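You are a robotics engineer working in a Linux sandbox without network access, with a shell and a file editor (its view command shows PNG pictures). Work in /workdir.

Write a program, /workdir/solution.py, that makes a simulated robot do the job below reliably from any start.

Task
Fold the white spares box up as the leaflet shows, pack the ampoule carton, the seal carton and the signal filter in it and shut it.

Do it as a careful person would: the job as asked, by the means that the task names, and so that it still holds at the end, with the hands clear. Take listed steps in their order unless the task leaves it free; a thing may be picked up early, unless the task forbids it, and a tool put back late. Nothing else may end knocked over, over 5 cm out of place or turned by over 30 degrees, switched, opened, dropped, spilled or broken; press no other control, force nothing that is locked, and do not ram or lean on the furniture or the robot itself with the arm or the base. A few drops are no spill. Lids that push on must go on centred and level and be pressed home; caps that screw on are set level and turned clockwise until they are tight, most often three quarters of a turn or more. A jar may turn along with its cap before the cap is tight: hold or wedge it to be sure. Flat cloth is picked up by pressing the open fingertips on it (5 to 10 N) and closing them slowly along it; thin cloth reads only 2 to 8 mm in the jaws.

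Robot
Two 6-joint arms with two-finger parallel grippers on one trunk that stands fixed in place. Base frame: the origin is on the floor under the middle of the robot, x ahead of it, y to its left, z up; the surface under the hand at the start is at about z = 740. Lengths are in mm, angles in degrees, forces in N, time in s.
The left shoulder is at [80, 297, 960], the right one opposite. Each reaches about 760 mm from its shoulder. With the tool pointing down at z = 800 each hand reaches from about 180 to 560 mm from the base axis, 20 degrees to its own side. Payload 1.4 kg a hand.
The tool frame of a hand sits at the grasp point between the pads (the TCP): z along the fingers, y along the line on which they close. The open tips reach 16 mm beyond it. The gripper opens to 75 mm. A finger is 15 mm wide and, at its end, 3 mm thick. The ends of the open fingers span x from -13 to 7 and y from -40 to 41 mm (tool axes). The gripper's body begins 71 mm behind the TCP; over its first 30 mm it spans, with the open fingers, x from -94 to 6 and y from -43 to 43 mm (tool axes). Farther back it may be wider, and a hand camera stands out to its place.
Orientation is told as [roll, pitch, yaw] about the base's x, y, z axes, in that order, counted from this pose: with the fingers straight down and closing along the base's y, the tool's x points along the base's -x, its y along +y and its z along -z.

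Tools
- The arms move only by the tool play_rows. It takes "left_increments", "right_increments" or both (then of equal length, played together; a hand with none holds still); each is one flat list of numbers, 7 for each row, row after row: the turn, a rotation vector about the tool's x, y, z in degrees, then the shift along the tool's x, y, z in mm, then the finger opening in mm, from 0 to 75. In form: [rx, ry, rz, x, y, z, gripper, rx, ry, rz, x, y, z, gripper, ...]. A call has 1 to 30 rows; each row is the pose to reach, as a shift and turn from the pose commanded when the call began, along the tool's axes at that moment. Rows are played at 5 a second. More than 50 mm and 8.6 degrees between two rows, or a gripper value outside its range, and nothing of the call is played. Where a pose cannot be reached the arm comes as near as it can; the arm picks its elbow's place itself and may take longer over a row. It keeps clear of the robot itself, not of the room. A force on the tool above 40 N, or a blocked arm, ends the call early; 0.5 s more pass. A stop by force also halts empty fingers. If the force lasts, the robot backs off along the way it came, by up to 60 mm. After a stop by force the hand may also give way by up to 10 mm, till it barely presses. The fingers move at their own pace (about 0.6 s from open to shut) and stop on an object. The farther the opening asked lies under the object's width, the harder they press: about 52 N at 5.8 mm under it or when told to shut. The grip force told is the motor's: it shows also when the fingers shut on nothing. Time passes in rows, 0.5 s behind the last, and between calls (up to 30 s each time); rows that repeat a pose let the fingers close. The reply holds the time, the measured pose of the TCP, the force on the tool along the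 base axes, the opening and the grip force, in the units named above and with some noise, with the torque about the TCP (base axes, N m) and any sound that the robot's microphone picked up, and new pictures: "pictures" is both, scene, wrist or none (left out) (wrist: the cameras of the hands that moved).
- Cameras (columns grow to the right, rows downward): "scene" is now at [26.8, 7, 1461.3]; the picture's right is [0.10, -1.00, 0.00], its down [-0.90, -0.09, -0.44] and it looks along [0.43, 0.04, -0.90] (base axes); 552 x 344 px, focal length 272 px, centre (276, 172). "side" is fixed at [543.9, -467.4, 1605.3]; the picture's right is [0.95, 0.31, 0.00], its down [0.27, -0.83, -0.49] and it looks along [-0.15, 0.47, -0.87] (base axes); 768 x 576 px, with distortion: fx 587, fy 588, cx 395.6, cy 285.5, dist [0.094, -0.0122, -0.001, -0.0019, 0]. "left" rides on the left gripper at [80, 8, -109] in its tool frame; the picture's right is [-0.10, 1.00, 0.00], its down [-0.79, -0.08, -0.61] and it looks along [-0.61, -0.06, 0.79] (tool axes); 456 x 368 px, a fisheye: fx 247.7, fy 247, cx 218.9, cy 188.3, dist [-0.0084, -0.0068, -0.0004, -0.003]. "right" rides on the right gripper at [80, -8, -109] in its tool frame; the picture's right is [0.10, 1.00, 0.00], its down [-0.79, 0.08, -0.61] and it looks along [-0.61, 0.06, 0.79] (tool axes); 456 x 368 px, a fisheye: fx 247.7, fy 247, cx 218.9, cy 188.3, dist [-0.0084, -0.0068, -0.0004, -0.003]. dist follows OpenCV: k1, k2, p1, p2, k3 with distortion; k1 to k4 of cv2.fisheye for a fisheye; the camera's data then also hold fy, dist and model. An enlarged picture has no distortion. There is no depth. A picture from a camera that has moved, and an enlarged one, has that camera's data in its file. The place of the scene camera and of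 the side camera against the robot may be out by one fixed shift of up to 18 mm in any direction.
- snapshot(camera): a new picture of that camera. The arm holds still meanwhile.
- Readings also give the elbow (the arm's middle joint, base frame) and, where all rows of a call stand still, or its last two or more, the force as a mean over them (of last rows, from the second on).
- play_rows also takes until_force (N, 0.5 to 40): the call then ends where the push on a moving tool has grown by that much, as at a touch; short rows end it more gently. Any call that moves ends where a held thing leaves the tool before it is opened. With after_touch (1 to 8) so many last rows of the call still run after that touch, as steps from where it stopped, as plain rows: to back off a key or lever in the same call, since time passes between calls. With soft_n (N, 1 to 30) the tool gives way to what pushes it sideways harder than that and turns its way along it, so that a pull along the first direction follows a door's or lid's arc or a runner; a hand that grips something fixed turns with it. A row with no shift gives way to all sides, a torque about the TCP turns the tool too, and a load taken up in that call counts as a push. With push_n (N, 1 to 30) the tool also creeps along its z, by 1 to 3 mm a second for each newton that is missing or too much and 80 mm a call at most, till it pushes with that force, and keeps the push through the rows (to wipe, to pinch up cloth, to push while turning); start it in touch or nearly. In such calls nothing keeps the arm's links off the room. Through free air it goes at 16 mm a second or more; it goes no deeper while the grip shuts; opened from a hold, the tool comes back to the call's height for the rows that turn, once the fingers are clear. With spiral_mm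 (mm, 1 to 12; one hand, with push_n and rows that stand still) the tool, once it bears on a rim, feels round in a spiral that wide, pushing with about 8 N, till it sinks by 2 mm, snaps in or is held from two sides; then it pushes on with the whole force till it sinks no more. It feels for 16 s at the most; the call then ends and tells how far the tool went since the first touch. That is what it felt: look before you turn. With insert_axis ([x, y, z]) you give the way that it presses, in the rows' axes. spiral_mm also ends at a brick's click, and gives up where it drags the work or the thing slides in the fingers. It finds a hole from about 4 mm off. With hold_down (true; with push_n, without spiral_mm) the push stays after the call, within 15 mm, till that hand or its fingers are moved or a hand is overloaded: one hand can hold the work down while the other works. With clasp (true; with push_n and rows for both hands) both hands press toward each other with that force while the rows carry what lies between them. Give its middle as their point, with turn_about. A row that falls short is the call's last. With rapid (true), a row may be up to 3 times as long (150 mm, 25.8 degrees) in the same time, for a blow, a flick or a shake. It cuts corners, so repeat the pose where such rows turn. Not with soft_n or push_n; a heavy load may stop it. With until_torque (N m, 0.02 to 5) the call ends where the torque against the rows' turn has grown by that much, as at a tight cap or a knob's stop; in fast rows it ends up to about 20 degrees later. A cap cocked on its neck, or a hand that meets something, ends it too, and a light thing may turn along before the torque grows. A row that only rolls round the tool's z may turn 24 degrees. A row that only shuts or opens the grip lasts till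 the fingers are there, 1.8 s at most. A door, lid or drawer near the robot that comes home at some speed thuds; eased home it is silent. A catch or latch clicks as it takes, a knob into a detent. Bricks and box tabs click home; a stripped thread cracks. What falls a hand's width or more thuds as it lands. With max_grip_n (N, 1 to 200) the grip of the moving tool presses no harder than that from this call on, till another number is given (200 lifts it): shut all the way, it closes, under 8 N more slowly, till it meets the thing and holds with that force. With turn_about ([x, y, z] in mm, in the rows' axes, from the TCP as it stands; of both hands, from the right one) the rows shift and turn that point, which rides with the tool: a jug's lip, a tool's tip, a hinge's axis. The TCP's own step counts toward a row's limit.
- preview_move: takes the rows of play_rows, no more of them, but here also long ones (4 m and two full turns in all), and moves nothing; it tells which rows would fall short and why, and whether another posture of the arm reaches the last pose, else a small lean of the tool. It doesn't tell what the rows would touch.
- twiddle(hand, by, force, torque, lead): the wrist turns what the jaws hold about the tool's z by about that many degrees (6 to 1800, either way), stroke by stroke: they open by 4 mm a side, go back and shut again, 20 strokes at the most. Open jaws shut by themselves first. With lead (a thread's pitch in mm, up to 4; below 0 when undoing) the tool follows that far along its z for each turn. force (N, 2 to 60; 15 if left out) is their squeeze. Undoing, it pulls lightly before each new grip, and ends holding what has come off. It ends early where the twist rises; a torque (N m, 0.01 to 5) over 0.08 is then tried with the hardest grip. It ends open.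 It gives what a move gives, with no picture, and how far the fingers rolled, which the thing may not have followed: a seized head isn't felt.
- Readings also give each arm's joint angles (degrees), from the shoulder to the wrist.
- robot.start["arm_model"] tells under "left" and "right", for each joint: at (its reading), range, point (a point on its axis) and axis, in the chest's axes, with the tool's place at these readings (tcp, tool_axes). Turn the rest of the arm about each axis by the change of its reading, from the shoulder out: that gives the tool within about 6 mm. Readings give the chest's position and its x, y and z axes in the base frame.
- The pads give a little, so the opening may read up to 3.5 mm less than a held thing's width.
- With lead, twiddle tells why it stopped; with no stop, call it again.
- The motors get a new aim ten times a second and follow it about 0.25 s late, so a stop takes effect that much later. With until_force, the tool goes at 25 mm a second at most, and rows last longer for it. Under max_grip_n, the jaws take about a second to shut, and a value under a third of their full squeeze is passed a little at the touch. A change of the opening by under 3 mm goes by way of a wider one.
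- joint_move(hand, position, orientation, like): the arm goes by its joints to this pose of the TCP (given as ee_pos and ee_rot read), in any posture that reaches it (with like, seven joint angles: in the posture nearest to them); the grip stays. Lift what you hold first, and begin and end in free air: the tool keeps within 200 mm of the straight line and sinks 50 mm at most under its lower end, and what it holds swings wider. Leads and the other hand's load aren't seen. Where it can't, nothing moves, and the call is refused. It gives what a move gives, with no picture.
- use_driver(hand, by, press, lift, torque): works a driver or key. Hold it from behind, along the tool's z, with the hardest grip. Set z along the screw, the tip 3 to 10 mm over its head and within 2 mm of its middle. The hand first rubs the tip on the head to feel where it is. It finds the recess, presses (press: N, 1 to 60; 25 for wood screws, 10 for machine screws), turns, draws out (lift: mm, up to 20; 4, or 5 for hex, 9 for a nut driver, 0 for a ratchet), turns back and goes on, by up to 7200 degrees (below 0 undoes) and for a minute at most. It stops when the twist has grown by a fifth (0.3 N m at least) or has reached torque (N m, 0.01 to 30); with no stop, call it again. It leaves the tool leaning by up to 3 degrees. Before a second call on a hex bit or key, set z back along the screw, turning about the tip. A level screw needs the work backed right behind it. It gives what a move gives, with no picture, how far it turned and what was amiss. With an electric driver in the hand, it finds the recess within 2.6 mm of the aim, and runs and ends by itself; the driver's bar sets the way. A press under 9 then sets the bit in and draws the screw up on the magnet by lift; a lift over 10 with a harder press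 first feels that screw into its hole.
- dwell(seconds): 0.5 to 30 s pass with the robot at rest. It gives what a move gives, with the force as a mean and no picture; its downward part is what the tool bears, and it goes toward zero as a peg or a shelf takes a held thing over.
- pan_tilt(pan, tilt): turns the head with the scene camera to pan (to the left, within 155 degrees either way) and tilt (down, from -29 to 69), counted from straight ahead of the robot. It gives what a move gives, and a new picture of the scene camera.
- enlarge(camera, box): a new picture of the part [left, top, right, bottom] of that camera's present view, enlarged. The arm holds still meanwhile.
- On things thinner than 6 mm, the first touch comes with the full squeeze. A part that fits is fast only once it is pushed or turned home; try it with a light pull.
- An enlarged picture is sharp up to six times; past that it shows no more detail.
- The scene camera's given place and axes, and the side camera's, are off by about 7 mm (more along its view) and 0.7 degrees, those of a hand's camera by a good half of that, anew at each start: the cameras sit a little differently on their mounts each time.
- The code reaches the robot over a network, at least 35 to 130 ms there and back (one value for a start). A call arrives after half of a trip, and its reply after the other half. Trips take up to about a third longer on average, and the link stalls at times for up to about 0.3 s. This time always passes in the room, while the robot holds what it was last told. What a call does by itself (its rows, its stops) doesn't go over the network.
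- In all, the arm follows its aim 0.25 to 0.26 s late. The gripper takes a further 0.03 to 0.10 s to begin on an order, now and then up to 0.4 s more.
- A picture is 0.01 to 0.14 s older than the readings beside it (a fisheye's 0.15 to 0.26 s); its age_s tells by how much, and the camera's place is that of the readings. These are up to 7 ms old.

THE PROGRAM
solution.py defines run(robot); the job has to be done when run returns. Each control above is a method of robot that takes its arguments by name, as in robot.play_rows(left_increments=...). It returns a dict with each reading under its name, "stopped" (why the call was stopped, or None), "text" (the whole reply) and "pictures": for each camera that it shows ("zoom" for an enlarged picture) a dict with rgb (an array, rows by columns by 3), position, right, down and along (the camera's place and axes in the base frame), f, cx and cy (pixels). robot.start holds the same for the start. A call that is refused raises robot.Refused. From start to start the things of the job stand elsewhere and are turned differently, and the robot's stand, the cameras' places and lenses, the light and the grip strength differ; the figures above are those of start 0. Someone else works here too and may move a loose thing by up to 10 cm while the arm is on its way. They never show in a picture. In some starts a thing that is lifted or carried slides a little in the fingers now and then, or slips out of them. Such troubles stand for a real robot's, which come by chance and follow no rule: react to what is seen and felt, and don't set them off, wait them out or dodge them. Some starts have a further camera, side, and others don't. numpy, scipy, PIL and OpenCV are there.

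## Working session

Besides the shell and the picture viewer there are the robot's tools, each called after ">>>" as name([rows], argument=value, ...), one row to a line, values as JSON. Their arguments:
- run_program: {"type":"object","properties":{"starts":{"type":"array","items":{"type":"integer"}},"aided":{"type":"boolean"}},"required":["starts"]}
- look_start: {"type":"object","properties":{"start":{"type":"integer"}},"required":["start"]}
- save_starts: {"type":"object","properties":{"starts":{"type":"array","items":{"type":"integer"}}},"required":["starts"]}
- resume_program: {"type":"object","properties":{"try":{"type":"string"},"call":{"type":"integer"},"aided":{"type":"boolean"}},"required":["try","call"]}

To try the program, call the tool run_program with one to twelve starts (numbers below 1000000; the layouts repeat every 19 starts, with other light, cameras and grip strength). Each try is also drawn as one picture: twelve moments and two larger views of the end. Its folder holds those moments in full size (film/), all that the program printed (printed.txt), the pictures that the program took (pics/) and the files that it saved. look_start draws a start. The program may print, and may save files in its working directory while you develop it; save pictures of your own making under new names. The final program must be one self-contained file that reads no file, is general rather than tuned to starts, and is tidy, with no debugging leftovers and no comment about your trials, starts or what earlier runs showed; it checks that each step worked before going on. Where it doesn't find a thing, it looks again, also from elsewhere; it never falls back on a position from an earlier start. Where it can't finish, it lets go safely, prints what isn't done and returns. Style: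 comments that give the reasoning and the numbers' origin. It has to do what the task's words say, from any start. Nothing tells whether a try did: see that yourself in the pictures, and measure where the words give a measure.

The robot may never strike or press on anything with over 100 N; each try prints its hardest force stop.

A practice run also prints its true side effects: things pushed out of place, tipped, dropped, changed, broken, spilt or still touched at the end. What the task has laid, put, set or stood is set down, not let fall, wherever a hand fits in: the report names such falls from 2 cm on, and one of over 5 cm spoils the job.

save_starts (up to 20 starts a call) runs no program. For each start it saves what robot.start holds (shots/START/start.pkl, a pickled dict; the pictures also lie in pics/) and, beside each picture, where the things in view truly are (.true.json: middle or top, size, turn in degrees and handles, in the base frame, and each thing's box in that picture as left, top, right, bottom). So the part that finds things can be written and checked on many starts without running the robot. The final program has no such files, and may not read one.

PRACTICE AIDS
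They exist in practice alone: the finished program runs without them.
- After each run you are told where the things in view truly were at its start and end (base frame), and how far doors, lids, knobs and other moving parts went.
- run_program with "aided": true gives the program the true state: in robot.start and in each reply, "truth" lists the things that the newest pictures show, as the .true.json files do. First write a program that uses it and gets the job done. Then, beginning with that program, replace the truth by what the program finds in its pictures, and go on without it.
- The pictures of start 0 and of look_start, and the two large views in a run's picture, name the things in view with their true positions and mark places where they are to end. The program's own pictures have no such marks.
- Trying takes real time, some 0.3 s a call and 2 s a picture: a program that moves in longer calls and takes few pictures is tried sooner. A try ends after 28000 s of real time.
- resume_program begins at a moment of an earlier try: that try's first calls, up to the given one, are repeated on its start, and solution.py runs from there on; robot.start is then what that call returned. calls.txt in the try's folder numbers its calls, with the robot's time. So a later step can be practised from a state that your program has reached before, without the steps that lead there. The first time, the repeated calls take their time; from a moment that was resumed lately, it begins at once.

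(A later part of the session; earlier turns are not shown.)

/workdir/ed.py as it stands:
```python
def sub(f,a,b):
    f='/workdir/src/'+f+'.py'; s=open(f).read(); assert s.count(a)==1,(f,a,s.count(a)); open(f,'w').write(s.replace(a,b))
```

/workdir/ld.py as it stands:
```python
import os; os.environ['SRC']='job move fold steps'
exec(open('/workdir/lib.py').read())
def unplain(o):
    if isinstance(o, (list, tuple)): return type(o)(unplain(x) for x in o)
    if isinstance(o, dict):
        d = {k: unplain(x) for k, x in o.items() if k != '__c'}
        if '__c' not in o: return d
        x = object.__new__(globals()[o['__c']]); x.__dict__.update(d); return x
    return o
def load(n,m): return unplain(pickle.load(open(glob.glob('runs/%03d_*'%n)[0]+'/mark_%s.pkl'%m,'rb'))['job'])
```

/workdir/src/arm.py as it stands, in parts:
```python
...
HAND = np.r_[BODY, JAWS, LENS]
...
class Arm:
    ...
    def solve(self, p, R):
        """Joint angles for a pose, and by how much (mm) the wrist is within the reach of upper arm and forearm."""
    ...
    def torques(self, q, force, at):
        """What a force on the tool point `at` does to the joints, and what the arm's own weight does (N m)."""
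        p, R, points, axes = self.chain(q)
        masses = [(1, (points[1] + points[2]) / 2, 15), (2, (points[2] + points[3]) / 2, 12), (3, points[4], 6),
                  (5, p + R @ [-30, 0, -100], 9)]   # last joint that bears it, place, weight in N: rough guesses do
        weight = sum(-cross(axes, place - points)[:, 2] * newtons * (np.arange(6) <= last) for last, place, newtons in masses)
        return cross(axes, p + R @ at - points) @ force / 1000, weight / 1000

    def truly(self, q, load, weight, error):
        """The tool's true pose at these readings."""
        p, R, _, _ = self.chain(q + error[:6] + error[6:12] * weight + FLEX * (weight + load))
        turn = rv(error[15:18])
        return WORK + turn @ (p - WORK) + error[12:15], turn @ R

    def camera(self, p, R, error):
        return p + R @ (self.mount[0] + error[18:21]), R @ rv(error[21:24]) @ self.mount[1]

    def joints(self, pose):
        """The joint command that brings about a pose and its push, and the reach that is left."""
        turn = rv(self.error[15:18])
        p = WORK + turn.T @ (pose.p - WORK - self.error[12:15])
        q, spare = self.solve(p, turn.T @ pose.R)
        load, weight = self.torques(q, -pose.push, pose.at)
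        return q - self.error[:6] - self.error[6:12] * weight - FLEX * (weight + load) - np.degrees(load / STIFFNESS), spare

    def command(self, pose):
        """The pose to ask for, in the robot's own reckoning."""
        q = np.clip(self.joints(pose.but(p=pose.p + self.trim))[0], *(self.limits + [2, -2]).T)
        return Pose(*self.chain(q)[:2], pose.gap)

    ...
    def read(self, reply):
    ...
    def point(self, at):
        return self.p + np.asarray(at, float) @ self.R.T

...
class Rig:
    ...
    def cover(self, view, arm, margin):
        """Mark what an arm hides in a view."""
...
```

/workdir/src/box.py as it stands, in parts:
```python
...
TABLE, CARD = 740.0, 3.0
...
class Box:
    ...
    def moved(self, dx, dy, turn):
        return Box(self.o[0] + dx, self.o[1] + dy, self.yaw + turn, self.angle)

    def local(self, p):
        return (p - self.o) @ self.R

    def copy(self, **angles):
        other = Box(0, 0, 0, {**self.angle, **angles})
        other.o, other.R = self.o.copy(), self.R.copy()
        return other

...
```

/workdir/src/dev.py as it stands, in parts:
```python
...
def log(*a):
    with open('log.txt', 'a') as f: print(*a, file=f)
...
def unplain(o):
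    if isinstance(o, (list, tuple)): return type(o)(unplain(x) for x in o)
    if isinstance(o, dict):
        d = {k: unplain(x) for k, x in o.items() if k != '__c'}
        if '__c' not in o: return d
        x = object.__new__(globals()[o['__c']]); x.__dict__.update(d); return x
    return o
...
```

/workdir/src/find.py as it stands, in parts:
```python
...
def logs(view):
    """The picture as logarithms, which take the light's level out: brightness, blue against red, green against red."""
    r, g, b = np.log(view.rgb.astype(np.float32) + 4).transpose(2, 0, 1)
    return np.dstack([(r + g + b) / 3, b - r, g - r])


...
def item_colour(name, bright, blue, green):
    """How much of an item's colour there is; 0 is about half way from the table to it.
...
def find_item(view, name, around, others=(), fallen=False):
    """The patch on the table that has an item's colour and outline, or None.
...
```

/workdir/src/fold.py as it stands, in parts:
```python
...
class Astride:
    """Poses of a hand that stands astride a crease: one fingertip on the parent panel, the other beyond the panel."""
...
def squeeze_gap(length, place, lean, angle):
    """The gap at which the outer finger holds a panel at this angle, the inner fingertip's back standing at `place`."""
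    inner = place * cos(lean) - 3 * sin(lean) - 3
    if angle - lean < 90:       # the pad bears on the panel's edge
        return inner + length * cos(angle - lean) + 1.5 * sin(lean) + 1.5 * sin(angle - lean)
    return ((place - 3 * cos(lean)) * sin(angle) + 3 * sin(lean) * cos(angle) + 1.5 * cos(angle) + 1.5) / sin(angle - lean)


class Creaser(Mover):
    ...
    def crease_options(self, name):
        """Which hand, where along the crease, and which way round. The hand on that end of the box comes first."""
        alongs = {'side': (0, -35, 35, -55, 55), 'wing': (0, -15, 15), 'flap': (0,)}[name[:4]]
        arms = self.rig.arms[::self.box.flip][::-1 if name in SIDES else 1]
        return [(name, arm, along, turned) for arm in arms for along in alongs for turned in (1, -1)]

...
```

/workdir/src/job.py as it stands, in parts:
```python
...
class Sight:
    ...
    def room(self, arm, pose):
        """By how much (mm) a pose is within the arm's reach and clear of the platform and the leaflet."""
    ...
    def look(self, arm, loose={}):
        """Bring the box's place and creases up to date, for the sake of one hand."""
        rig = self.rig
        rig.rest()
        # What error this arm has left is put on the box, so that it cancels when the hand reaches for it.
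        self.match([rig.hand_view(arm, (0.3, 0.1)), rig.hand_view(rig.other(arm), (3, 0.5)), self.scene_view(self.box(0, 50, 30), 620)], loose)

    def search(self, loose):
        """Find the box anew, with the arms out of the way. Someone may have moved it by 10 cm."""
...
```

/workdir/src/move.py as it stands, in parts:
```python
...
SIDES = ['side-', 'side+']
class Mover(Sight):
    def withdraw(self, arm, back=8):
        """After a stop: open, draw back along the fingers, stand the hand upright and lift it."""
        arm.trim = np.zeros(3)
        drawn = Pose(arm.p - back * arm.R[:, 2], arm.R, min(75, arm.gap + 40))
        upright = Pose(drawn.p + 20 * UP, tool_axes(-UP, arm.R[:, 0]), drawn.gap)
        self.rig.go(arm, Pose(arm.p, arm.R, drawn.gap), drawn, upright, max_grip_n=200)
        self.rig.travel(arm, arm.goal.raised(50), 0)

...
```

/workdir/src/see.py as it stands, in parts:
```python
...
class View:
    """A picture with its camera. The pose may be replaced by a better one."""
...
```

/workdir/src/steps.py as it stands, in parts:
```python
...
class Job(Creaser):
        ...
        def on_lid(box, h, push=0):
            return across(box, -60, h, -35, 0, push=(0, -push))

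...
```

```bash
cd /workdir; python3 - <<'E'
from ed import sub
sub('steps', '''            # If the flap has caught on the wall, pressing the lid would straighten it for good.
            self.box = box.copy(lid=82, flap=92)
            self.look(arm, {'lid': (64, 94), 'flap': (26, 116)})
            if self.box.local(self.box.point('flap', 0, 322.3))[1] < -92:
''', '''            # If the flap has come down over the wall's outer edge, pressing the lid would straighten it for good.
            self.box = box.copy(lid=86, flap=90)
            self.look(arm, {'lid': (64, 96), 'flap': (12, 116)})
            _, v, h = self.box.local(np.array([self.box.point('flap', 0, along) for along in (322.3, 283)])).T
            if v[0] < -92 and np.interp(-83, v, h) > 45:
''')
sub('steps', "on_lid(box, 51.5, 4)", "on_lid(box, 51.5, 3)")
E
cat src/fold.py
```

```text
# ---------------------------------------------------------------- folding a panel that lies on the table
def panel_length(name):
    _, at, way, outline = PANELS[name]
    return max(np.dot(np.subtract(corner, at), way) for corner in outline)


class Astride:
    """Poses of a hand that stands astride a crease: one fingertip on the parent panel, the other beyond the panel."""

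    def __init__(self, box, name, along, turned):
        _, at, way, _ = PANELS[name]
        self.inward = -box.R @ [*way, 0]
        self.normal = box.R[:, 2]
        self.axis = np.cross(self.normal, self.inward)
        self.crease = box(*at, 0) + along * self.axis
        self.upright = tool_axes(-self.normal, turned * self.axis)
        self.inner = np.sign(self.upright[:, 1] @ self.inward)

    def pose(self, place, height, lean, gap, press=0, shove=0, share=0, outer=False, twist=0):
        """The inner fingertip's back (or the outer one's pad) at this distance inside the crease and this height.

        The hand leans inward, presses down and shoves inward; `share` of that goes through the outer fingertip.
        """
        at = [0, self.inner * (-gap / 2 if outer else gap / 2 + 3), 16]
        R = rv(twist * self.normal) @ rv(lean * self.axis) @ self.upright
        pose = touching(self.crease + place * self.inward + height * self.normal, R, gap, at, shove * self.inward - press * UP)
        return pose.but(at=np.array([0, self.inner * (gap / 2 + 1.5) * (1 - 2 * share), 16]))

    def measured(self, arm, outer=False):
        d = arm.point([0, self.inner * (-arm.gap / 2 if outer else arm.gap / 2 + 3), 16]) - self.crease
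        return d @ self.inward, d @ self.normal, np.degrees(np.arcsin(-arm.R[:, 2] @ self.inward))


def squeeze_gap(length, place, lean, angle):
    """The gap at which the outer finger holds a panel at this angle, the inner fingertip's back standing at `place`."""
    inner = place * cos(lean) - 3 * sin(lean) - 3
    if angle - lean < 90:       # the pad bears on the panel's edge
        return inner + length * cos(angle - lean) + 1.5 * sin(lean) + 1.5 * sin(angle - lean)
    return ((place - 3 * cos(lean)) * sin(angle) + 3 * sin(lean) * cos(angle) + 1.5 * cos(angle) + 1.5) / sin(angle - lean)


class Creaser(Mover):
    def land(self, arm, astride, place, lean, press, share=0):
        """Set the open hand down, the inner fingertip at this place. Tells where it got to."""
        rig = self.rig
        rig.must(arm, astride.pose(place, 14, lean, 75), astride.pose(place, 9, lean, 75), speed=60)
        rig.settle(arm)
        rig.must(arm, astride.pose(place, CARD, lean, 75), astride.pose(place, CARD, lean, 75, 6, 0, share),
                 astride.pose(place, CARD, lean, 75, press, 0, share), speed=40)
        arm.trim = np.zeros(3)
        state(self, 'land %.1f' % place, arm, astride, self.name)  # DEV
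        return astride.measured(arm)[0]

    def pinch(self, arm, astride, name, squeeze):
        """Land astride a low panel and close on its edge, by steps so that the jaws do not strike it."""
        length, now = panel_length(name), self.box.angle[name]
        # At -2.3 degrees the outer fingertip is on the table while the inner one is on the card.
        lean, share = (-2.5, 0.4) if now < 5 else (-1, 0)
        place = self.land(arm, astride, (67.5 if now < 3 else 70.5) - length * cos(now), lean, 26, share)
        # A step ends at most 4 mm past the edge; with more, the limit on the squeeze makes it waver and the edge slips.
        # The outer fingertip sticks to the table as if it had met the edge; twisting the hand a little frees it.
        twists = (6, 0, -6, 0) if share else (0.1, -0.1, 0)
        for gap in min(71.5, squeeze_gap(length, place, lean, now) + 2) - 3.2 * np.arange(6):
            self.rig.play({arm: [astride.pose(place, CARD, lean, gap, 26, 3, 0.8 * share, twist=t) for t in twists]}, max_grip_n=squeeze)
            state(self, ' shut %.1f' % gap, arm, astride, name)  # DEV
            if arm.grip > 5:
                return place, lean
        if now < 30:        # a steeper panel gives way instead
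            raise Trouble('the jaws found no edge')
        return place, lean

    def prise(self, arm, astride, name, firmness):
        """Raise a panel that lies flat or nearly so: pinch its edge against the parent panel and lean the hand over.

        The edge meets the pad too squarely to slide on it, so friction lifts it, and the fingers only keep hold of it.
        """
        length, now = panel_length(name), self.box.angle[name]
        place, first = self.pinch(arm, astride, name, 15)
        depth = length * sin(now - first) - place * sin(first)
        leans = np.linspace(first, 29, 23)
        gaps = np.array([squeeze_gap(length, place, lean, lean + np.degrees(np.arcsin((depth + place * sin(lean)) / length))) for lean in leans])
        # The jaws keep ahead of the edge, the less so the more the press itself, acting askew, closes them.
        gaps = np.minimum.accumulate(np.minimum(arm.gap + gaps - gaps[0] - firmness * np.interp(leans, [0, 12, 30], [2.8, 2.2, 1]), arm.goal.gap))
        if not self.rig.play({arm: [astride.pose(place, CARD, lean, gap, 28 - lean / 5, 5) for lean, gap in zip(leans[1:], gaps[1:])]}):
            raise Trouble('the pinch was stopped')
        state(self, ' roll %.1f' % arm.goal.gap, arm, astride, name)  # DEV

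    def coax(self, arm, astride, name):
        """Raise a panel that stands a little: pinch it and twist the hand to and fro about the inner fingertip.

        While the pad slides along the edge, friction no longer keeps the edge from climbing it.
        """
        length, now = panel_length(name), self.box.angle[name]
        place, lean = self.pinch(arm, astride, name, 12)
        upright = arm.gap - length * (cos(now) - cos(85))
        for _ in range(8):
            gap = max(upright - 3, arm.gap - (7 if arm.grip > 5 else 10))
            rows = [astride.pose(place, CARD, lean, arm.gap, 25, 3, twist=13 * t).but(gap=gap) for t in (0.5, 1, 0.5, 0, -0.5, -1, -0.5, 0)]
            if not self.rig.play({arm: rows}):
                raise Trouble('the pinch was stopped')
            state(self, ' twist %.1f' % gap, arm, astride, name)  # DEV
            if arm.gap < upright:
                break

    def let_go(self, arm, astride):
        """Open by steps with the inner fingertip still down, so that the spring of the card cannot throw the blank."""
        place, _, lean = astride.measured(arm)
        opening = [astride.pose(place, CARD, lean, min(75, arm.gap + more), press) for more, press in ((8, 16), (20, 14), (35, 12), (75, 8))]
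        self.rig.play({arm: opening + self.rig.line(opening[-1], astride.pose(place, CARD, 8, 75, 8), astride.pose(place, 12, 4, 75))},
                      max_grip_n=200)

    def fold_on(self, arm, astride, name, angle):
        """Fold a panel that is already raised farther, to this angle if it goes."""
        rig, length, now = self.rig, panel_length(name), self.box.angle[name]
        place = self.land(arm, astride, min(length + 8, 74 - length * cos(now) - 1.5 * sin(now)), 1, 22)
        poses = [arm.goal]
        for fold in np.arange(now, angle + 0.5):
            # From 120 degrees on the outer fingertip rides on the panel, at three quarters of its length.
            ridden = np.degrees(np.arctan2(0.75 * length * sin(fold), place - 3 + 0.75 * length * cos(fold)))
            lean = min(np.clip((fold - 80) * 0.65, 2, 33), ridden)
            gap = max(0, squeeze_gap(length, place, lean, fold) - 1.5)
            pose = astride.pose(place, CARD, lean, gap, 24 - lean / 5, np.interp(fold, [now, now + 30, 140], [2, 5, 3]),
                                np.interp(fold, [70, 130, 170], [0, 0.35, 0.85]))
            if gap < poses[-1].gap - 3.2:
                poses.append(pose)
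        rows = rig.line(*poses, pose.but(gap=poses[-1].gap), spin=30)
        if not rig.play({arm: rows + rows[-1:] * 3}, max_grip_n=30):
            raise Trouble('the fold was stopped')
        if name in SIDES:       # their ears keep them from being folded far, but a crease also sets with time
            rig.call('dwell', seconds=12)
        state(self, ' fold %.0f gap %.1f' % (angle, arm.goal.gap), arm, astride, name)  # DEV

    def crease_options(self, name):
        """Which hand, where along the crease, and which way round. The hand on that end of the box comes first."""
        alongs = {'side': (0, -35, 35, -55, 55), 'wing': (0, -15, 15), 'flap': (0,)}[name[:4]]
        arms = self.rig.arms[::self.box.flip][::-1 if name in SIDES else 1]
        return [(name, arm, along, turned) for arm in arms for along in alongs for turned in (1, -1)]

    @staticmethod
    def crease_poses(box, name, arm, along, turned):
        astride, length = Astride(box, name, along, turned), panel_length(name)
        yield arm, astride.pose(length + 5, CARD, 33, 5, 17, 3, 0.6)
        yield arm, astride.pose(66 - length, CARD, -2.5, 75, 25, 3, 0.4)
        yield arm, astride.pose(66 - length, CARD, 29, 55, 22, 5)
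        for twist in (-13, 13):
            yield arm, astride.pose(74 - length, CARD, -1, 65, 25, 3, twist=twist)
        yield arm, astride.pose(15, 55, 0, 75)

    def unknown(self, name):
        """The creases that folding this one may change. When a side is folded far over, the base bends its ears outward."""
        ears = [end + ' ear' + name[-1] for end in ('front', 'back') if name in SIDES and self.box.angle[name] >= 36]
        return {name: (0, 110)} | dict.fromkeys(ears, (-51, 0))

    def crease(self, name, rest):
        """Fold a flat panel over so far that it springs back to rest at this angle: it keeps 0.6 of what exceeds 15 degrees."""
        over, options, option, idle = 15 + rest / 0.6, self.crease_options(name), None, 0
        self.name = name  # DEV
        for _ in range(20):
            if self.box.angle[name] > rest - 3:
                break
            # The pinches make the blank wander.
            if option is None or self.roomiest(partial(self.crease_poses, self.box), [option])[1] < -4 or self.fits(self.box) < -12:
                option = _, arm, along, turned = self.arrange(self.crease_poses, options)
                log('crease', name, arm.name, along, turned, 'room %.0f' % self.roomiest(partial(self.crease_poses, self.box), [option])[1])  # DEV
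                astride = Astride(self.box, name, along, turned)
                self.watch(self.rig.other(arm), astride.crease)
                self.fly(arm, astride.pose(15, 55, 0, 75))
                self.look(arm)
            now, astride = self.box.angle[name], Astride(self.box, name, along, turned)
            try:
                # Where a try brought nothing, the next goes another way about it.
                if now < (8 if idle % 2 else 13) or 13 <= now < 25 and idle % 2:
                    self.prise(arm, astride, name, (1, 0.65, 1.3)[idle % 3])
                elif now < 36:
                    self.coax(arm, astride, name)
                else:
                    self.fold_on(arm, astride, name, over)
                self.let_go(arm, astride)
            except Trouble:
                log('trouble')  # DEV
                self.withdraw(arm)
                option = None
            self.look(arm, self.unknown(name))
            idle = idle + 1 if self.box.angle[name] < min(now + 2.5, 36) else 0
            if idle % 4 == 3 and len(options) > 2:
                options, option = [other for other in options if other[1:] != (arm, along, turned)], None
            if now >= 0.7 * rest:
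                over = min(165 if name in SIDES else 175, over + (rest - self.box.angle[name]) / 0.6)

    def creases(self, names, rest):
        for name in names:
            self.attempt(partial(self.crease, name, rest), lambda: self.box.angle[name] > rest - 3, {name: (0, 110)}, tries=4)
```

```bash
cd /workdir; for s in 39 40 41 42 45 46 47 51 53 54 55 57; do echo "$s: $(grep -E '^(trouble|crease |MARK)' runs/062_start$s/log.txt | sed -E -e 's/^MARK (\w{3})\w* [0-9]+ ([0-9]+).*/|\1\2/' -e 's/^crease (\S+) (.)\w+ (\S+) (\S+) room (\S+)/\1\2:\3,\4,r\5/' -e 's/^trouble the (\w+) (\w+) (\w+).*/<\1\2\3>/' | tr '\n' ' ' | sed -E 's/\|(pre|tur|rol|pac|shu|end)[0-9]+ //g' | cut -c1-420)"; done
```

```text
39: |rai168 side+l:-35,1,r30 trouble side+l:-55,1,r28 trouble side+l:-55,1,r30 trouble side+l:-55,1,r29 trouble side+l:-55,1,r26 trouble side+r:35,1,r23 side-r:0,-1,r12 side-r:-35,-1,r9 |cre910 wing+l:-15,-1,r28 wing-l:-15,1,r14 flapl:0,-1,r24 |rai1205 
40: |rai177 side+r:0,1,r12 side-r:-35,1,r9 trouble side-r:-35,1,r9 trouble side-r:-35,1,r9 trouble side-r:-55,1,r9 trouble side-r:-55,1,r9 trouble side-r:-55,1,r9 trouble side-r:-55,1,r9 trouble side-l:55,1,r5 |cre1028 wing+l:-15,1,r11 trouble wing+l:-15,-1,r12 wing-l:-15,1,r8 flapl:0,-1,r12 flapr:0,-1,r-10 flapr:0,-1,r-7 flapr:0,-1,r-8 flapl:0,-1,r12 |rai1504 
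41: |rai167 side+l:-55,-1,r2 side+r:0,1,r3 side+l:0,-1,r8 side-r:-55,1,r13 |cre831 wing+l:-15,-1,r6 wing-l:-15,1,r15 flapl:0,-1,r18 |rai1139 
42: |rai132 side+r:55,1,r17 side-r:55,-1,r8 side-r:35,-1,r3 trouble side-r:-55,-1,r9 |cre740 wing+l:0,-1,r30 wing-l:-15,1,r17 flapl:0,-1,r27 |rai995 
45: |rai195 side+l:55,-1,r14 trouble side+l:55,-1,r13 side-r:0,-1,r8 |cre801 wing+l:-15,-1,r25 wing-l:-15,1,r16 flapl:0,-1,r28 |rai1080 
46: |rai146 side+r:55,-1,r5 trouble side+r:55,-1,r0 trouble side+r:55,-1,r1 trouble side+r:55,1,r7 side-r:35,-1,r12 side-r:55,-1,r10 side-r:0,-1,r15 side-r:-35,-1,r1 trouble side-r:-35,-1,r14 |cre980 wing+l:0,-1,r30 wing-l:15,1,r19 flapl:0,-1,r29 |rai1317 
47: |rai145 side-r:-35,-1,r19 side-r:-55,-1,r20 side-r:0,-1,r21 side+r:55,1,r24 side+r:55,1,r28 |cre875 wing+l:-15,-1,r23 wing-l:-15,1,r8 flapl:0,-1,r19 |rai1168 
51: |rai190 side-l:55,1,r7 side+r:55,1,r30 trouble side+r:55,1,r19 trouble side+r:35,1,r30 |cre737 wing+l:-15,-1,r26 wing-l:-15,1,r12 flapl:0,-1,r21 |rai1053 
53: |rai159 side+r:35,-1,r30 trouble side+r:55,-1,r30 trouble side+r:55,-1,r30 trouble side+r:55,-1,r29 trouble side+r:55,-1,r27 trouble side+r:55,-1,r23 trouble side+r:55,-1,r17 trouble side+r:55,1,r4 side+r:55,1,r27 side-r:0,-1,r14 |cre942 wing+l:-15,-1,r29 trouble wing+l:-15,-1,r29 wing-l:-15,1,r14 wing-l:0,1,r15 flapl:0,-1,r23 flapr:0,-1,r-5 |rai1478 
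54: |rai137 side-r:-35,-1,r6 side-r:35,-1,r5 side-r:0,-1,r6 trouble side-r:0,-1,r6 side-r:0,-1,r6 trouble side-r:0,-1,r6 side-r:35,-1,r5 side-r:0,-1,r6 side-r:35,-1,r7 side-r:0,-1,r7 side-r:0,-1,r7 side-r:0,-1,r7 side-r:0,-1,r7 side-r:0,-1,r7 trouble side-r:0,-1,r7 trouble side-r:0,-1,r7 side+r:55,1,r15 trouble side+r:55,1,r15 trouble side+r:55,1,r17 |cre2019 wing+l:-15,-1,r13 wing-l:15,1,r16 flapl:0,-1,r28 flapr:0,-1,r1
55: |rai173 side-l:55,1,r27 side+l:-55,-1,r17 |cre712 wing+l:0,-1,r30 wing-l:15,1,r16 flapl:0,-1,r28 |rai1081 
57: |rai166 side+l:-35,1,r15 side+l:0,1,r15 trouble side+l:0,1,r14 side-l:-55,1,r1 trouble side-l:-55,1,r7 trouble side-l:-55,1,r11 trouble side-l:-55,1,r11 side-l:-55,-1,r28 |cre841 wing-r:0,1,r30 wing+r:-15,-1,r16 flapr:0,1,r30 flapl:0,1,r5 trouble flapl:0,1,r5 |rai1292 
```

```bash
cd /workdir; cat > lc <<'E'
#!/usr/bin/env python3
# one line per stage of creasing: lc RUN/START [name] [N]
import sys,re,glob
r,s=sys.argv[1].split('/'); nm=sys.argv[2] if len(sys.argv)>2 else 'side'; N=int(sys.argv[3]) if len(sys.argv)>3 else 40
out=[];cur=None;last=''
for l in open(glob.glob('/workdir/runs/%03d_start%s/log.txt'%(int(r),s))[0]):
    w=l.split()
    if not w: continue
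    if w[0]=='crease' and w[1].startswith(nm): out.append('== '+' '.join(w[1:])); cur=None
    elif w[0].startswith(nm) and w[1] in('land','shut','roll','twist','fold'):
        m=re.search(r'\[(.*?)\] N (\S+) Fe (\S+) g (\S+) (\S+) lag \d+ ?(\S+=(\S+))?',l); a=m[7] or '0'; p=[round(float(x)) for x in m[1].split()]
        if w[1]=='land': out.append('%s p%d a%s:'%(w[3],p[0],a)); cur=w[0]
        elif w[1] in('shut','twist'): out[-1]+=' %s%s/%.0f/%s'%(w[1][0],round(float(m[4])),float(m[5]),a)
        else: out[-1]+=' %s p%d l%d N%s g%s/%.0f a%s'%(w[1],p[0],p[2],m[2],round(float(m[4])),float(m[5]),a)
    elif cur and w[0]=='>' and 'stopped' in l: out[-1]+=' STOP['+l.split('stopped')[1][:60].strip()+']'
    elif cur and w[0].startswith('look'):
        k={'side':'s','wing':'w','flap':'fl'}[cur[:4]]+cur[4:]; a,b=l.split('TRUE'); f=lambda t:(re.search(r' '+re.escape(k)+r'=(\S+)',t) or [0,'0'])[1]
        out[-1]+=' => %s(%s)'%(f(a),f(b)); cur=None
print('\n'.join(x[:230] for x in out[:N]))
E
chmod +x lc; ./lc 62/53 side 22; ./lc 62/40 side 32 | tail -22
```

```text
== side+ right 35 -1 room 30
t173 p24 a0: s71/2/0 s68/0/0 s66/9/0 STOP[in row 22 (right hand): the arm was blocked (hand on someth] => -2(0)
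== side+ right 55 -1 room 30
t198 p19 a0: s66/0/0 s62/0/0 s61/11/0 STOP[in row 22 (right hand): the arm was blocked (hand on someth] => 0(3)
== side+ right 55 -1 room 30
t224 p22 a3: s68/0/3 s66/5/4 STOP[in row 22 (right hand): the arm was blocked (hand on someth] => 4(7)
== side+ right 55 -1 room 29
t249 p24 a7: s71/0/7 s68/0/7 s67/10/7 STOP[in row 22 (right hand): the arm was blocked (hand on someth] => 12(16)
== side+ right 55 -1 room 27
t275 p22 a16: s69/0/16 s66/0/16 s64/8/16 STOP[in row 22 (right hand): the arm was blocked (hand on someth] => 13(17)
== side+ right 55 -1 room 23
t303 p26 a17: s72/0/17 s68/0/17 s68/13/17 STOP[in row 22 (right hand): the arm was blocked (hand on someth] => 15(18)
== side+ right 55 -1 room 17
t328 p27 a18: s72/0/18 s69/0/18 s68/11/18 t64/12/26 t59/8/33 t52/3/40 t43/3/53 t33/3/66 t24/2/79 => 42(40)
t354 p37 a40: STOP[in row 24 (right hand): the arm was blocked (hand on someth] => 73(72)
== side+ right 55 1 room 4
t380 p58 a72: fold p55 l30 N16 g22/5 a139 => 82(82)
== side+ right 55 1 room 27
t429 p59 a82: fold p57 l25 N17 g23/5 a143 => 85(85)
== side- right 0 -1 room 14
t476 p18 a0: s65/0/0 s63/5/0 s62/14/0 roll p15 l29 N20 g56/0 a3 => 3(3)
t493 p17 a3: s64/4/3 s61/5/3 roll p14 l29 N19 g55/0 a8 => 7(8)
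== side+ right 0 1 room 12
t192 p20 a0: s67/0/0 s64/0/0 s62/6/0 roll p18 l29 N23 g55/0 a7 => 6(7)
t209 p24 a7: s70/0/7 s67/0/7 s65/6/7 roll p23 l29 N24 g60/4 a49 => 19(20)
t227 p25 a20: s70/0/20 s67/0/20 s65/6/20 t60/3/32 t54/13/39 t47/4/49 t37/2/62 t28/2/75 t22/1/83 => 44?(43)
t254 p37 a43: fold p32 l34 N18 g15/6 a140 => 84(83)
t280 p56 a83: fold p50 l33 N18 g23/6 a147 => 88(88)
== side- right -35 1 room 9
t337 p13 a0: s63/12/0 roll p12 l29 N20 g58/0 a6 => 6(6)
== side- right -35 1 room 9
== side- right -35 1 room 9
== side- right -55 1 room 9
== side- right -55 1 room 9
== side- right -55 1 room 9
== side- right -55 1 room 9
== side- left 55 1 room 5
t677 p22 a6: s69/0/6 s66/1/6 s66/13/6 roll p22 l28 N22 g59/0 a10 => 10(10)
t694 p24 a10: s70/0/10 s67/0/10 s65/6/10 roll p22 l29 N22 g58/3 a52 => 22(22)
t711 p25 a22: s69/0/22 s66/0/22 s65/13/22 t59/1/34 t50/3/48 t45/1/54 t36/2/64 t27/2/76 t22/1/82 => 43(43)
t737 p35 a43: fold p28 l35 N16 g14/7 a140 => 81(83)
t764 p55 a83: fold p45 l35 N17 g20/6 a148 => 87(88)
```

```bash
cd /workdir; grep -A7 "crease side- right -35 1" runs/062_start40/log.txt | sed -n '9,19p' | cut -c1-260; echo; grep -h -B3 '^trouble' runs/062_start*/log.txt | grep '>' | sed -E 's/row [0-9]+/row N/g; s/[0-9.]+ (mm|degrees)/X \1/g' | cut -c1-200 | sort | uniq -c; ./lc 62/54 side 44 | cut -c1-150
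```

```text
--
crease side- right -35 1 room 9
  look17 150/167 330/346 304/309 [ 376.  -100.9    0.2] y15.0 s-=6 s+=88 be+=-12   TRUE s-=6 | 374 -93 742 y14 t0
    > play_rows right hand out of reach, approached as far as the arm can: row 4 (row 4: the arm would meet the robot's body; short by 14.0 mm and 3.0 degrees)
trouble
  resync right [29.3 17.3 17.8]
  look18 170/189 344/360 324/324 [ 362.6 -112.8    0.1] y12.9 s-=6 s+=87 be+=-12   TRUE s-=6 s+=88 | 360 -104 741 y12 t0
arrange ['side-', 'right', -55, 1] fine False fits 23 target [ 375. -100.] 15.000000000000002 score 3
move_box right ['side+', 20, -1] room 4
--
crease side- right -35 1 room 9

      9     > play_rows right hand out of reach, approached as far as the arm can: row N (row N: the arm would meet the robot's body; short by X mm and X degrees)
      9     > play_rows stopped in row N (left hand): the arm was blocked (hand on something outside); the commanded pose is now the measured one
      4     > play_rows stopped in row N (left hand): the force on the tool passed its limit at 40 N (the readings are from after the stop); the commanded pose is now the measured one
     14     > play_rows stopped in row N (right hand): the arm was blocked (hand on something outside); the commanded pose is now the measured one
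      4     > play_rows stopped in row N (right hand): the force on the tool passed its limit at 40 N (the readings are from after the stop); the commanded pose is now the measured one
== side- right -35 -1 room 6
t153 p17 a0: s64/3/0 s62/6/0 roll p12 l30 N22 g56/0 a8 => 8(8)
t171 p23 a8: s70/0/8 s66/0/8 s65/10/8 roll p20 l29 N21 g57/0 a9 => 8(9)
t189 p22 a9: s69/0/9 s66/5/9 roll p17 l30 N20 g61/0 a14 => 13(14)
t206 p22 a14: s68/0/14 s67/4/14 s66/10/14 t62/10/22 t57/4/33 t49/8/44 t44/2/51 t35/2/64 t26/2/75 t21/1/81 => 41(42)
t234 p37 a42: fold p27 l35 N16 g13/4 a135 => 78(79)
t260 p57 a79: fold p49 l32 N16 g21/4 a138 => 81(82)
t286 p55 a82: fold p38 l32 N15 g20/6 a140 => 82(83)
== side- right 35 -1 room 5
t355 p56 a83: fold p47 l28 N18 g20/5 a138 => 83(83)
== side- right 0 -1 room 6
t424 p56 a83: STOP[in row 6 (right hand): the force on the tool passed its lim] => 81(83)
== side- right 0 -1 room 6
t483 p55 a83: fold p39 l33 N18 g19/6 a140 => 82(83)
t509 p56 a83: fold p46 l30 N18 g20/5 a138 => 83(83)
== side- right 0 -1 room 6
t578 p55 a83: fold p38 l34 N16 g19/6 a140 => 83(83)
t604 p55 a83: STOP[in row 12 (right hand): the force on the tool passed its li] => 82(83)
== side- right 0 -1 room 6
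t664 p54 a83: fold p44 l33 N19 g18/4 a139 => 83(83)
t690 p55 a83: fold p40 l33 N18 g20/6 a140 => 83(83)
t716 p55 a83: fold p40 l32 N18 g19/6 a140 => 82(83)
== side- right 35 -1 room 5
t785 p53 a83: fold p42 l34 N17 g17/5 a139 => 83(83)
== side- right 0 -1 room 6
t854 p54 a83: fold p40 l35 N16 g18/5 a140 => 83(84)
t880 p55 a84: fold p44 l32 N17 g20/6 a140 => 83(84)
t906 p54 a84: fold p41 l33 N17 g18/6 a140 => 83(84)
== side- right 35 -1 room 7
t963 p55 a84: fold p49 l34 N17 g20/4 a138 => 82(84)
== side- right 0 -1 room 7
t1018 p56 a84: fold p46 l31 N18 g20/6 a140 => 82(84)
t1044 p55 a84: fold p40 l32 N17 g20/6 a142 => 83(84)
t1070 p56 a84: fold p45 l30 N17 g21/5 a141 => 83(84)
== side- right 0 -1 room 7
t1126 p55 a84: fold p41 l32 N18 g20/6 a141 => 82(84)
t1152 p56 a84: fold p46 l30 N18 g20/5 a139 => 83(84)
== side- right 0 -1 room 7
t1206 p56 a84: fold p44 l31 N18 g21/6 a141 => 83(84)
t1232 p56 a84: fold p44 l31 N18 g21/6 a141 => 83(84)
t1258 p55 a84: fold p43 l32 N19 g20/6 a139 => 83(84)
== side- right 0 -1 room 7
t1332 p56 a84: fold p44 l30 N17 g20/6 a141 => 82(84)
t1358 p55 a84: fold p45 l31 N18 g19/6 a140 => 83(84)
```

```bash
cd /workdir; grep -c "would meet the robot's body" runs/0[56][2-9]_start*/log.txt | grep -v ':0' | tr '\n' ' '; grep -h "would meet" runs/062_start40/log.txt | sed -E 's/.*can: //' | cut -c1-110; cat > t7.py <<'E'
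import sys,time,re; __name__='x'; exec(open('rg.py').read())
j=unplain(pickle.load(open('runs/062_start40/mark_raise_sides.pkl','rb'))['job']); arm=j.rig.arms[1]
box=j.box.moved(376-j.box.o[0],-100.9-j.box.o[1],15-j.box.yaw)
for along,turned in ((-35,1),(-55,1),(0,-1),(-35,-1)):
  a=Astride(box,'side-',along,turned)
  for press in (6,26):
    pose=a.pose(70.5-48,CARD,-1,75,press); c=arm.command(pose); P=c.p+HAND@c.R.T
    k=np.maximum(P[:,0]-165,P[:,2]-840).argmin(); q=arm.joints(pose)[0]
    print(along,turned,press,'cmd',c.p,'x',c.R[:,0].round(2),'z',c.R[:,2].round(2),'worst',HAND[k],P[k],'room %.0f'%j.room(arm,pose),q.round())
print(arm.error[:6],arm.error[12:15])
E
python3 t7.py
```

```text
runs/056_start16/log.txt:2 runs/056_start19/log.txt:1 runs/056_start2/log.txt:34 runs/057_start2/log.txt:8 runs/057_start3/log.txt:1 runs/062_start40/log.txt:7 runs/062_start42/log.txt:1 runs/062_start46/log.txt:1 runs/062_start54/log.txt:1 runs/062_start57/log.txt:1 row 4 (row 4: the arm would meet the robot's body; short by 27.0 mm and 5.0 degrees)
row 4 (row 4: the arm would meet the robot's body; short by 14.0 mm and 3.0 degrees)
row 4 (row 4: the arm would meet the robot's body; short by 16.0 mm and 3.0 degrees)
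row 4 (row 4: the arm would meet the robot's body; short by 9.0 mm and 2.0 degrees)
row 4 (row 4: the arm would meet the robot's body; short by 9.0 mm and 2.0 degrees)
row 4 (row 4: the arm would meet the robot's body; short by 9.0 mm and 2.0 degrees)
row 4 (row 4: the arm would meet the robot's body; short by 9.0 mm and 2.0 degrees)
row 16 (row 16: the arm would meet the other arm; short by 3.0 mm and 1.0 degrees)
-35 1 6 cmd [ 248.52 -173.78  747.77] x [-0.28  0.96 -0.01] z [-0.11 -0.04 -0.99] worst [  6. -57. -20.] [ 194.77 -182.88  774.48] room 25 [ 22.  22. 141.  24.  90.  96.]
-35 1 26 cmd [ 198.14 -209.81  733.41] x [-0.31  0.95 -0.11] z [-0.27 -0.2  -0.94] worst [  6. -57. -20.] [ 149.68 -214.99  769.6 ] room -20 [ 22.  26. 144.  29.  94.  96.]
-55 1 6 cmd [ 253.12 -190.73  748.14] x [-0.28  0.96  0.  ] z [-0.11 -0.03 -0.99] worst [  6. -57. -20.] [ 199.39 -200.03  774.81] room 30 [ 18.  22. 141.  24.  90.  92.]
-55 1 26 cmd [ 202.59 -223.23  734.14] x [-0.31  0.95 -0.09] z [-0.27 -0.18 -0.95] worst [  6. -57. -20.] [ 154.2  -228.95  770.34] room -16 [ 18.  26. 144.  28.  95.  92.]
0 -1 6 cmd [ 247.96 -140.45  747.56] x [ 0.27 -0.96 -0.  ] z [-0.11 -0.03 -0.99] worst [-94.  63. -71.] [169.93 -64.97 825.41] room 0 [ 47.  28. 130.  28.  87. -59.]
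0 -1 26 cmd [ 203.17 -156.63  728.56] x [ 0.25 -0.97 -0.03] z [-0.3  -0.04 -0.95] worst [-70.  57. -20.] [ 139.13 -102.05  766.88] room -31 [ 47.  33. 132.  29.  79. -59.]
-35 -1 6 cmd [ 254.52 -172.05  747.54] x [ 0.27 -0.96 -0.01] z [-0.12 -0.02 -0.99] worst [-94.  63. -71.] [176.96 -97.33 826.57] room 7 [ 41.  26. 134.  26.  87. -65.]
-35 -1 26 cmd [ 207.04 -185.17  730.84] x [ 0.24 -0.97 -0.06] z [-0.31 -0.02 -0.95] worst [-70.  57. -20.] [ 143.6  -131.2   770.98] room -26 [ 41.  30. 137.  28.  79. -65.]
[ 0.52 -0.64 -0.31 -3.93  1.42  2.1 ] [-14.5   -7.35   2.19]
```

```bash
cd /workdir; python3 - <<'E'
from ed import sub
sub('fold', "astride.pose(place, CARD, lean, 75, press, 0, share), speed=40)", "astride.pose(place, CARD, lean, 75, press, 3, share), speed=40)")
sub('fold', '''                self.withdraw(arm)
                option = None
''', '''                self.withdraw(arm)
                option, self.wary = None, min(self.wary + 3, 16)
''')
sub('fold', '''        over, options, option, idle = 15 + rest / 0.6, self.crease_options(name), None, 0
        self.name = name  # DEV
        for _ in range(20):
            if self.box.angle[name] > rest - 3:
                break
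''', '''        over, options, option, idle, enough = 15 + rest / 0.6, self.crease_options(name), None, 0, rest - 3
        self.name = name  # DEV
        for _ in range(20):
            if self.box.angle[name] > enough:
                break
''')
sub('fold', '''                over = min(165 if name in SIDES else 175, over + (rest - self.box.angle[name]) / 0.6)
''', '''                over = min(165 if name in SIDES else 175, over + (rest - self.box.angle[name]) / 0.6)
                enough = max(enough - 1, self.least(name, rest))
''')
sub('fold', '''    def crease(self, name, rest):''', '''    @staticmethod
    def least(name, rest):
        """What will do in the end. A side's ears may keep it from being folded far enough, but it is drawn upright with them later."""
        return rest - (7 if name in SIDES else 3)

    def crease(self, name, rest):''')
sub('fold', "lambda: self.box.angle[name] > rest - 3, {name", "lambda: self.box.angle[name] > self.least(name, rest), {name")
E
for s in 54 57 45 40; do grep -B4 -E '^TROUBLE' runs/062_start$s/log.txt | grep -v 'flap did' | sed -E -e 's/ (s[-+]|fe[-+]|be[-+]|top|iw|fw|w[-+])=[-0-9]+\??//g' -e 's/ +/ /g' | grep -vE '^(tuck| clamp|swing|--)' | cut -c1-190 | sed "s/^/$s /" | head -12; done
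```

```text
54 down signal filter l t2561 [-56.2 1.7 5.8] F [-0.1 0.4 -1.1] g 29.8 26.6 bw=44 | 349 -93 741 y0 t0
54  item signal filter [166.7 3.3] 84.0 t2565 ('TRUE', [292.0, -89.0, 753.0], -90.0, 0)
54 draw_near signal filter right -20 room -38
54  > play_rows right hand out of reach, approached as far as the arm can: row 15 (row 15: the arm would meet the robot's body; short by 22.0 mm and 2.0 degrees)
54 TROUBLE the right hand was stopped on its way bw=44 lid=20 fl=62 | 349 -93 741 y0 t0
57 down signal filter l t1536 [58.2 2.9 11.2] F [ 0.3 -0.1 2.3] g 29.6 27.2 bw=44 | 342 51 741 y-180 t0
57  item signal filter [161.8 58.5] 91.0 t1539 ('TRUE', [286.0, 51.0, 753.0], 91.0, 0)
57 draw_near signal filter right 15 room -33
57  > play_rows right hand out of reach, approached as far as the arm can: row 20 (row 20: the arm would meet the robot's body; short by 13.0 mm and 0.0 degrees)
57 TROUBLE the right hand was stopped on its way bw=44 lid=15 fl=65 | 342 51 741 y-180 t0
57  look86 119/146 85/119 195/253 [356.5 23.3 1.4] y178.9 bw=88 lid=85 fl=49 TRUE bw=88 lid=84 fl=52 | 342 33 741 y179 t0
45  item seal carton [ 465.5 -187.9] 90.0 t135 ('TRUE', [467.0, -191.0, 750.0], -87.0, 0)
45  item signal filter [425.4 438.2] 0.0 t135 ('TRUE', [418.0, 437.0, 750.0], 7.0, 0)
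45  item ampoule carton [ 376.4 -218.7] 103.0 t142 ('TRUE', [378.0, -218.0, 750.0], -76.0, 0)
45 grip ampoule carton r t149 [ 33.8 -290.4 3.5] F [-0.1 1.2 0.2] g 0.0 30.0 | 303 63 741 y8 t0
45 TROUBLE the ampoule carton was missed | 303 63 741 y8 t0
40  item ampoule carton [ 273.3 -293.4] 158.0 t140 ('TRUE', [266.0, -285.0, 750.0], -22.0, 0)
40 grip ampoule carton r t145 [ 68. -285.5 3.1] F [-0.3 0.1 0.3] g 46.5 29.6 | 283 9 741 y-16 t0
40 down ampoule carton r t148 [ 145.5 -349.6 3.6] F [-0. 0.1 2.2] g 46.5 29.6 | 283 9 741 y-16 t0
40  item ampoule carton [ 330.7 -374.8] 179.0 t151 ('TRUE', [324.0, -367.0, 750.0], 0.0, 0)
40 TROUBLE the signal filter is not where it was | 283 9 741 y-16 t0
40  look88 87/92 18/33 37/47 [ 327.7 -163.2 -0.8] y14.4 fl=43 TRUE fl=43 | 327 -157 742 y14 t0
40 arrange ['flap', 'right', 0, -1] fine False fits 28 target [ 335. -160.] 15.000000000000002 score -13
40 move_box right ['side+', 20, -1] room 30
40  > play_rows left hand out of reach, approached as far as the arm can: row 16 (row 16: the arm would meet the other arm; short by 3.0 mm and 1.0 degrees)
40 TROUBLE the left hand was stopped on its way fl=43 | 327 -157 742 y14 t0
40  item signal filter [237.8 518.6] 141.0 t1618 ('TRUE', [237.0, 529.0, 750.0], -36.0, 0)
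40  item signal filter [236.7 517.8] 147.0 t1622 ('TRUE', [237.0, 529.0, 750.0], -36.0, 0)
```

```bash
cd /workdir; ./lc 62/40 flap 22 | cut -c1-140; ./lc 62/57 flap 14 | cut -c1-140;  ./lc 62/53 flap 14 | cut -c1-140; for s in 39 41 42 45 46 47 51 54 55; do echo -n "$s: "; ./lc 62/$s flap | grep -o '=> .*' | tr -d '=>\n'; echo; done
```

```text
== flap left 0 -1 room 12
t1224 p26 a0: s66/7/0 roll p23 l29 N21 g57/0 a0 => 22?(0)
t1239 p33 a0: s69/1/0 s68/14/0 t67/7/2 t65/8/2 t63/7/2 t62/9/2 t60/9/2 t58/9/2 t52/0/0 t42/0/0 => 21?(0)
t1269 p32 a0: s69/0/0 s68/13/0 roll p34 l28 N22 g51/0 a3 => 0(3)
t1286 p26 a3: s65/6/3 roll p23 l29 N23 g56/0 a3 => 0(3)
== flap right 0 -1 room -10
t1360 p26 a3: s67/8/3 roll p28 l28 N22 g58/0 a4 => 3(4)
== flap right 0 -1 room -7
t1384 p34 a4: s72/1/4 s69/0/4 s66/1/5 s64/12/5 roll p29 l30 N23 g54/4 a57 => 26(25)
== flap right 0 -1 room -8
t1411 p33 a25: s69/0/25 s66/0/25 s62/0/25 s61/9/26 t54/2/41 t45/1/58 t37/2/70 t27/1/84 => 43(43)
== flap left 0 -1 room 12
t1498 p44 a43: fold p43 l20 N21 g39/0 a108 => 56(55)
== flap right 0 1 room 30
t1124 p28 a0: s68/6/0 roll p26 l29 N20 g58/0 a0 => 1(0)
t1139 p27 a0: s68/6/0 roll p30 l28 N22 g59/0 a0 => 0(0)
t1154 p27 a0: s66/6/0 roll p28 l28 N20 g57/0 a1 => 2(1)
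== flap left 0 1 room 5
== flap left 0 1 room 5
t1215 p30 a1: s70/5/1 s65/0/1 s63/6/2 roll p26 l30 N20 g56/0 a1 => 1(1)
t1233 p28 a1: s67/0/1 s64/5/1 roll p24 l29 N22 g54/0 a18 => 18(18)
t1249 p33 a18: s70/0/18 s69/9/19 t65/11/27 t60/2/39 t51/4/54 t49/4/58 t40/2/68 t32/1/80 => 41(42)
t1274 p40 a42: fold p43 l19 N19 g36/2 a110 => 53(56)
t1286 p49 a56: fold p49 l25 N20 g39/0 a122 => 62(65)
== flap left 0 -1 room 23
t1285 p27 a0: s68/6/0 roll p26 l28 N21 g59/0 a0 => 0(0)
t1299 p28 a0: s67/2/0 s65/2/0 s62/13/0 roll p27 l29 N21 g56/0 a3 => 4?(4)
t1317 p30 a4: s70/7/4 roll p31 l28 N22 g58/0 a4 => 2?(4)
t1333 p27 a4: s67/6/4 roll p28 l28 N20 g58/0 a4 => 5(4)
t1347 p30 a4: s70/5/4 roll p29 l29 N22 g58/0 a4 => 3?(4)
== flap right 0 -1 room -5
t1425 p25 a4: s64/2/4 s61/0/4 s59/8/5 roll p24 l29 N22 g51/0 a15 => 15(15)
t1443 p34 a15: s72/0/15 s69/0/15 s68/14/16 t64/12/24 t61/0/27 t52/1/45 t45/2/57 t35/1/72 t35/1/74 t30/1/80 => 43(42)
t1472 p42 a42: fold p44 l19 N20 g37/0 a110 => 55(56)
39:  5?(7) 16(16) 39(39) 51(52) 57(57)
41:  14(14) 42(41) 53(53) 65(65)
42:  17(17) 38(38) 53(53) 57(58)
45:  26(21) 43(42) 54(53) 62(62)
46:  16?(14) 34(33) 45(44) 54(54) 63(62)
47:  13?(12) 38(37) 57(56)
51:  15(14) 41(40) 54(54) 60(60)
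54:  0(0) 0(0) 1(0) 18(18) 39(39) 53(56) 58(62)
55:  6(5) 19(19) 29(28) 41(42) 53(53) 60(61)
```

```bash
cd /workdir; python3 - <<'E'
from ed import sub
sub('fold', '''        # The outer fingertip sticks to the table as if it had met the edge; twisting the hand a little frees it.
''', '''        # The outer fingertip sticks to the table with up to 7 N as if it had met the edge; twisting the hand a little frees it.
''')
sub('fold', '''        for gap in min(71.5, squeeze_gap(length, place, lean, now) + 2) - 3.2 * np.arange(6):
''', '''        for step in range(6):
            gap = min(71.5, squeeze_gap(length, place, lean, now) + 2) - 3.2 * step
''')
sub('fold', "            if arm.grip > 5:\n                return", "            if arm.grip > (5 if step else 8.5):\n                return")
E
./mk; cat > t8.py <<'E'
import sys; A=sys.argv[1:]; __name__='x'; exec(open('rg.py').read())
import json
ims=[]
for d in sorted(glob.glob('runs/062_start*')):
    if not os.path.exists(d+'/mark_shut.pkl') or d.endswith('41'): continue
    mk=pickle.load(open(d+'/mark_shut.pkl','rb')); j=unplain(mk['job']); n0=pickle.load(open(d+'/mark_pack.pkl','rb'))['n']
    fl=[f for f in sorted(glob.glob(d+'/pics/*.png'),key=lambda f:int(os.path.basename(f).split('_')[0])) if '/000_' not in f]
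    C=[l.split() for l in open(d+'/calls.txt')]; kind={int(c[0]):c[-1] for c in C}; cs=[n for n,k in kind.items() if k in ('snapshot','enlarge','pan_tilt')]
    for n,f in zip(cs,fl):
        if not n0<n<mk['n'] or not f.endswith(('left.png','right.png')): continue
        m=json.load(open(f[:-4]+'.json')); m['rgb']=cv2.imread(f)[...,::-1].copy(); v=View(m); arm=j.rig.arms[f.endswith('right.png')]
        R=v.R@arm.mount[1].T; p=v.p-R@arm.mount[0]; arm.q=arm.solve(p,R)[0]; w=arm.torques(arm.q,np.zeros(3),np.zeros(3))[1]; arm.p,arm.R=arm.truly(arm.q,0,w,arm.error); arm.gap=75
        if np.linalg.norm((arm.p-j.items['signal filter'].p)[:2])>15: continue
        v.p,v.R=arm.camera(arm.p,arm.R,arm.error); j.rig.cover(v,arm,5); best=[]; shape=item_shape
        def item_shape(*a):
            r=shape(*a); best.append(r); return r
        it=find_item(v,'signal filter',j.around); item_shape=shape
        near=[m_ for m_,i in best if i is not None and np.linalg.norm((i.p-arm.p)[:2])<25]
        print(d[14:],n,'%.1f'%min(near+[99]),it and it.p[:2].round(),end=' | ')
        c=item_colour('signal filter', *cv2.GaussianBlur(logs(v), (0, 0), 0.8).transpose(2, 0, 1))
        if min(near+[99])>3.5: ims.append(np.vstack([m['rgb'][60:260,110:330,::-1],cv2.cvtColor(np.clip(c*200+128,0,255).astype(np.uint8)[60:260,110:330],cv2.COLOR_GRAY2BGR)]))
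        break
cv2.imwrite('pics/a.png',np.hstack(ims[:6]))
E
python3 t8.py
```

```text
39 778 5.8 None | 40 961 9.4 None | 42 645 5.5 None | 45 703 2.5 [313. -80.] | 46 886 5.7 None | 47 747 6.4 None | 51 703 1.4 [270. -25.] | 53 983 10.9 None | 54 1278 3.5 [168.   4.] | 57 907 10.0 [161.  59.] | 
```

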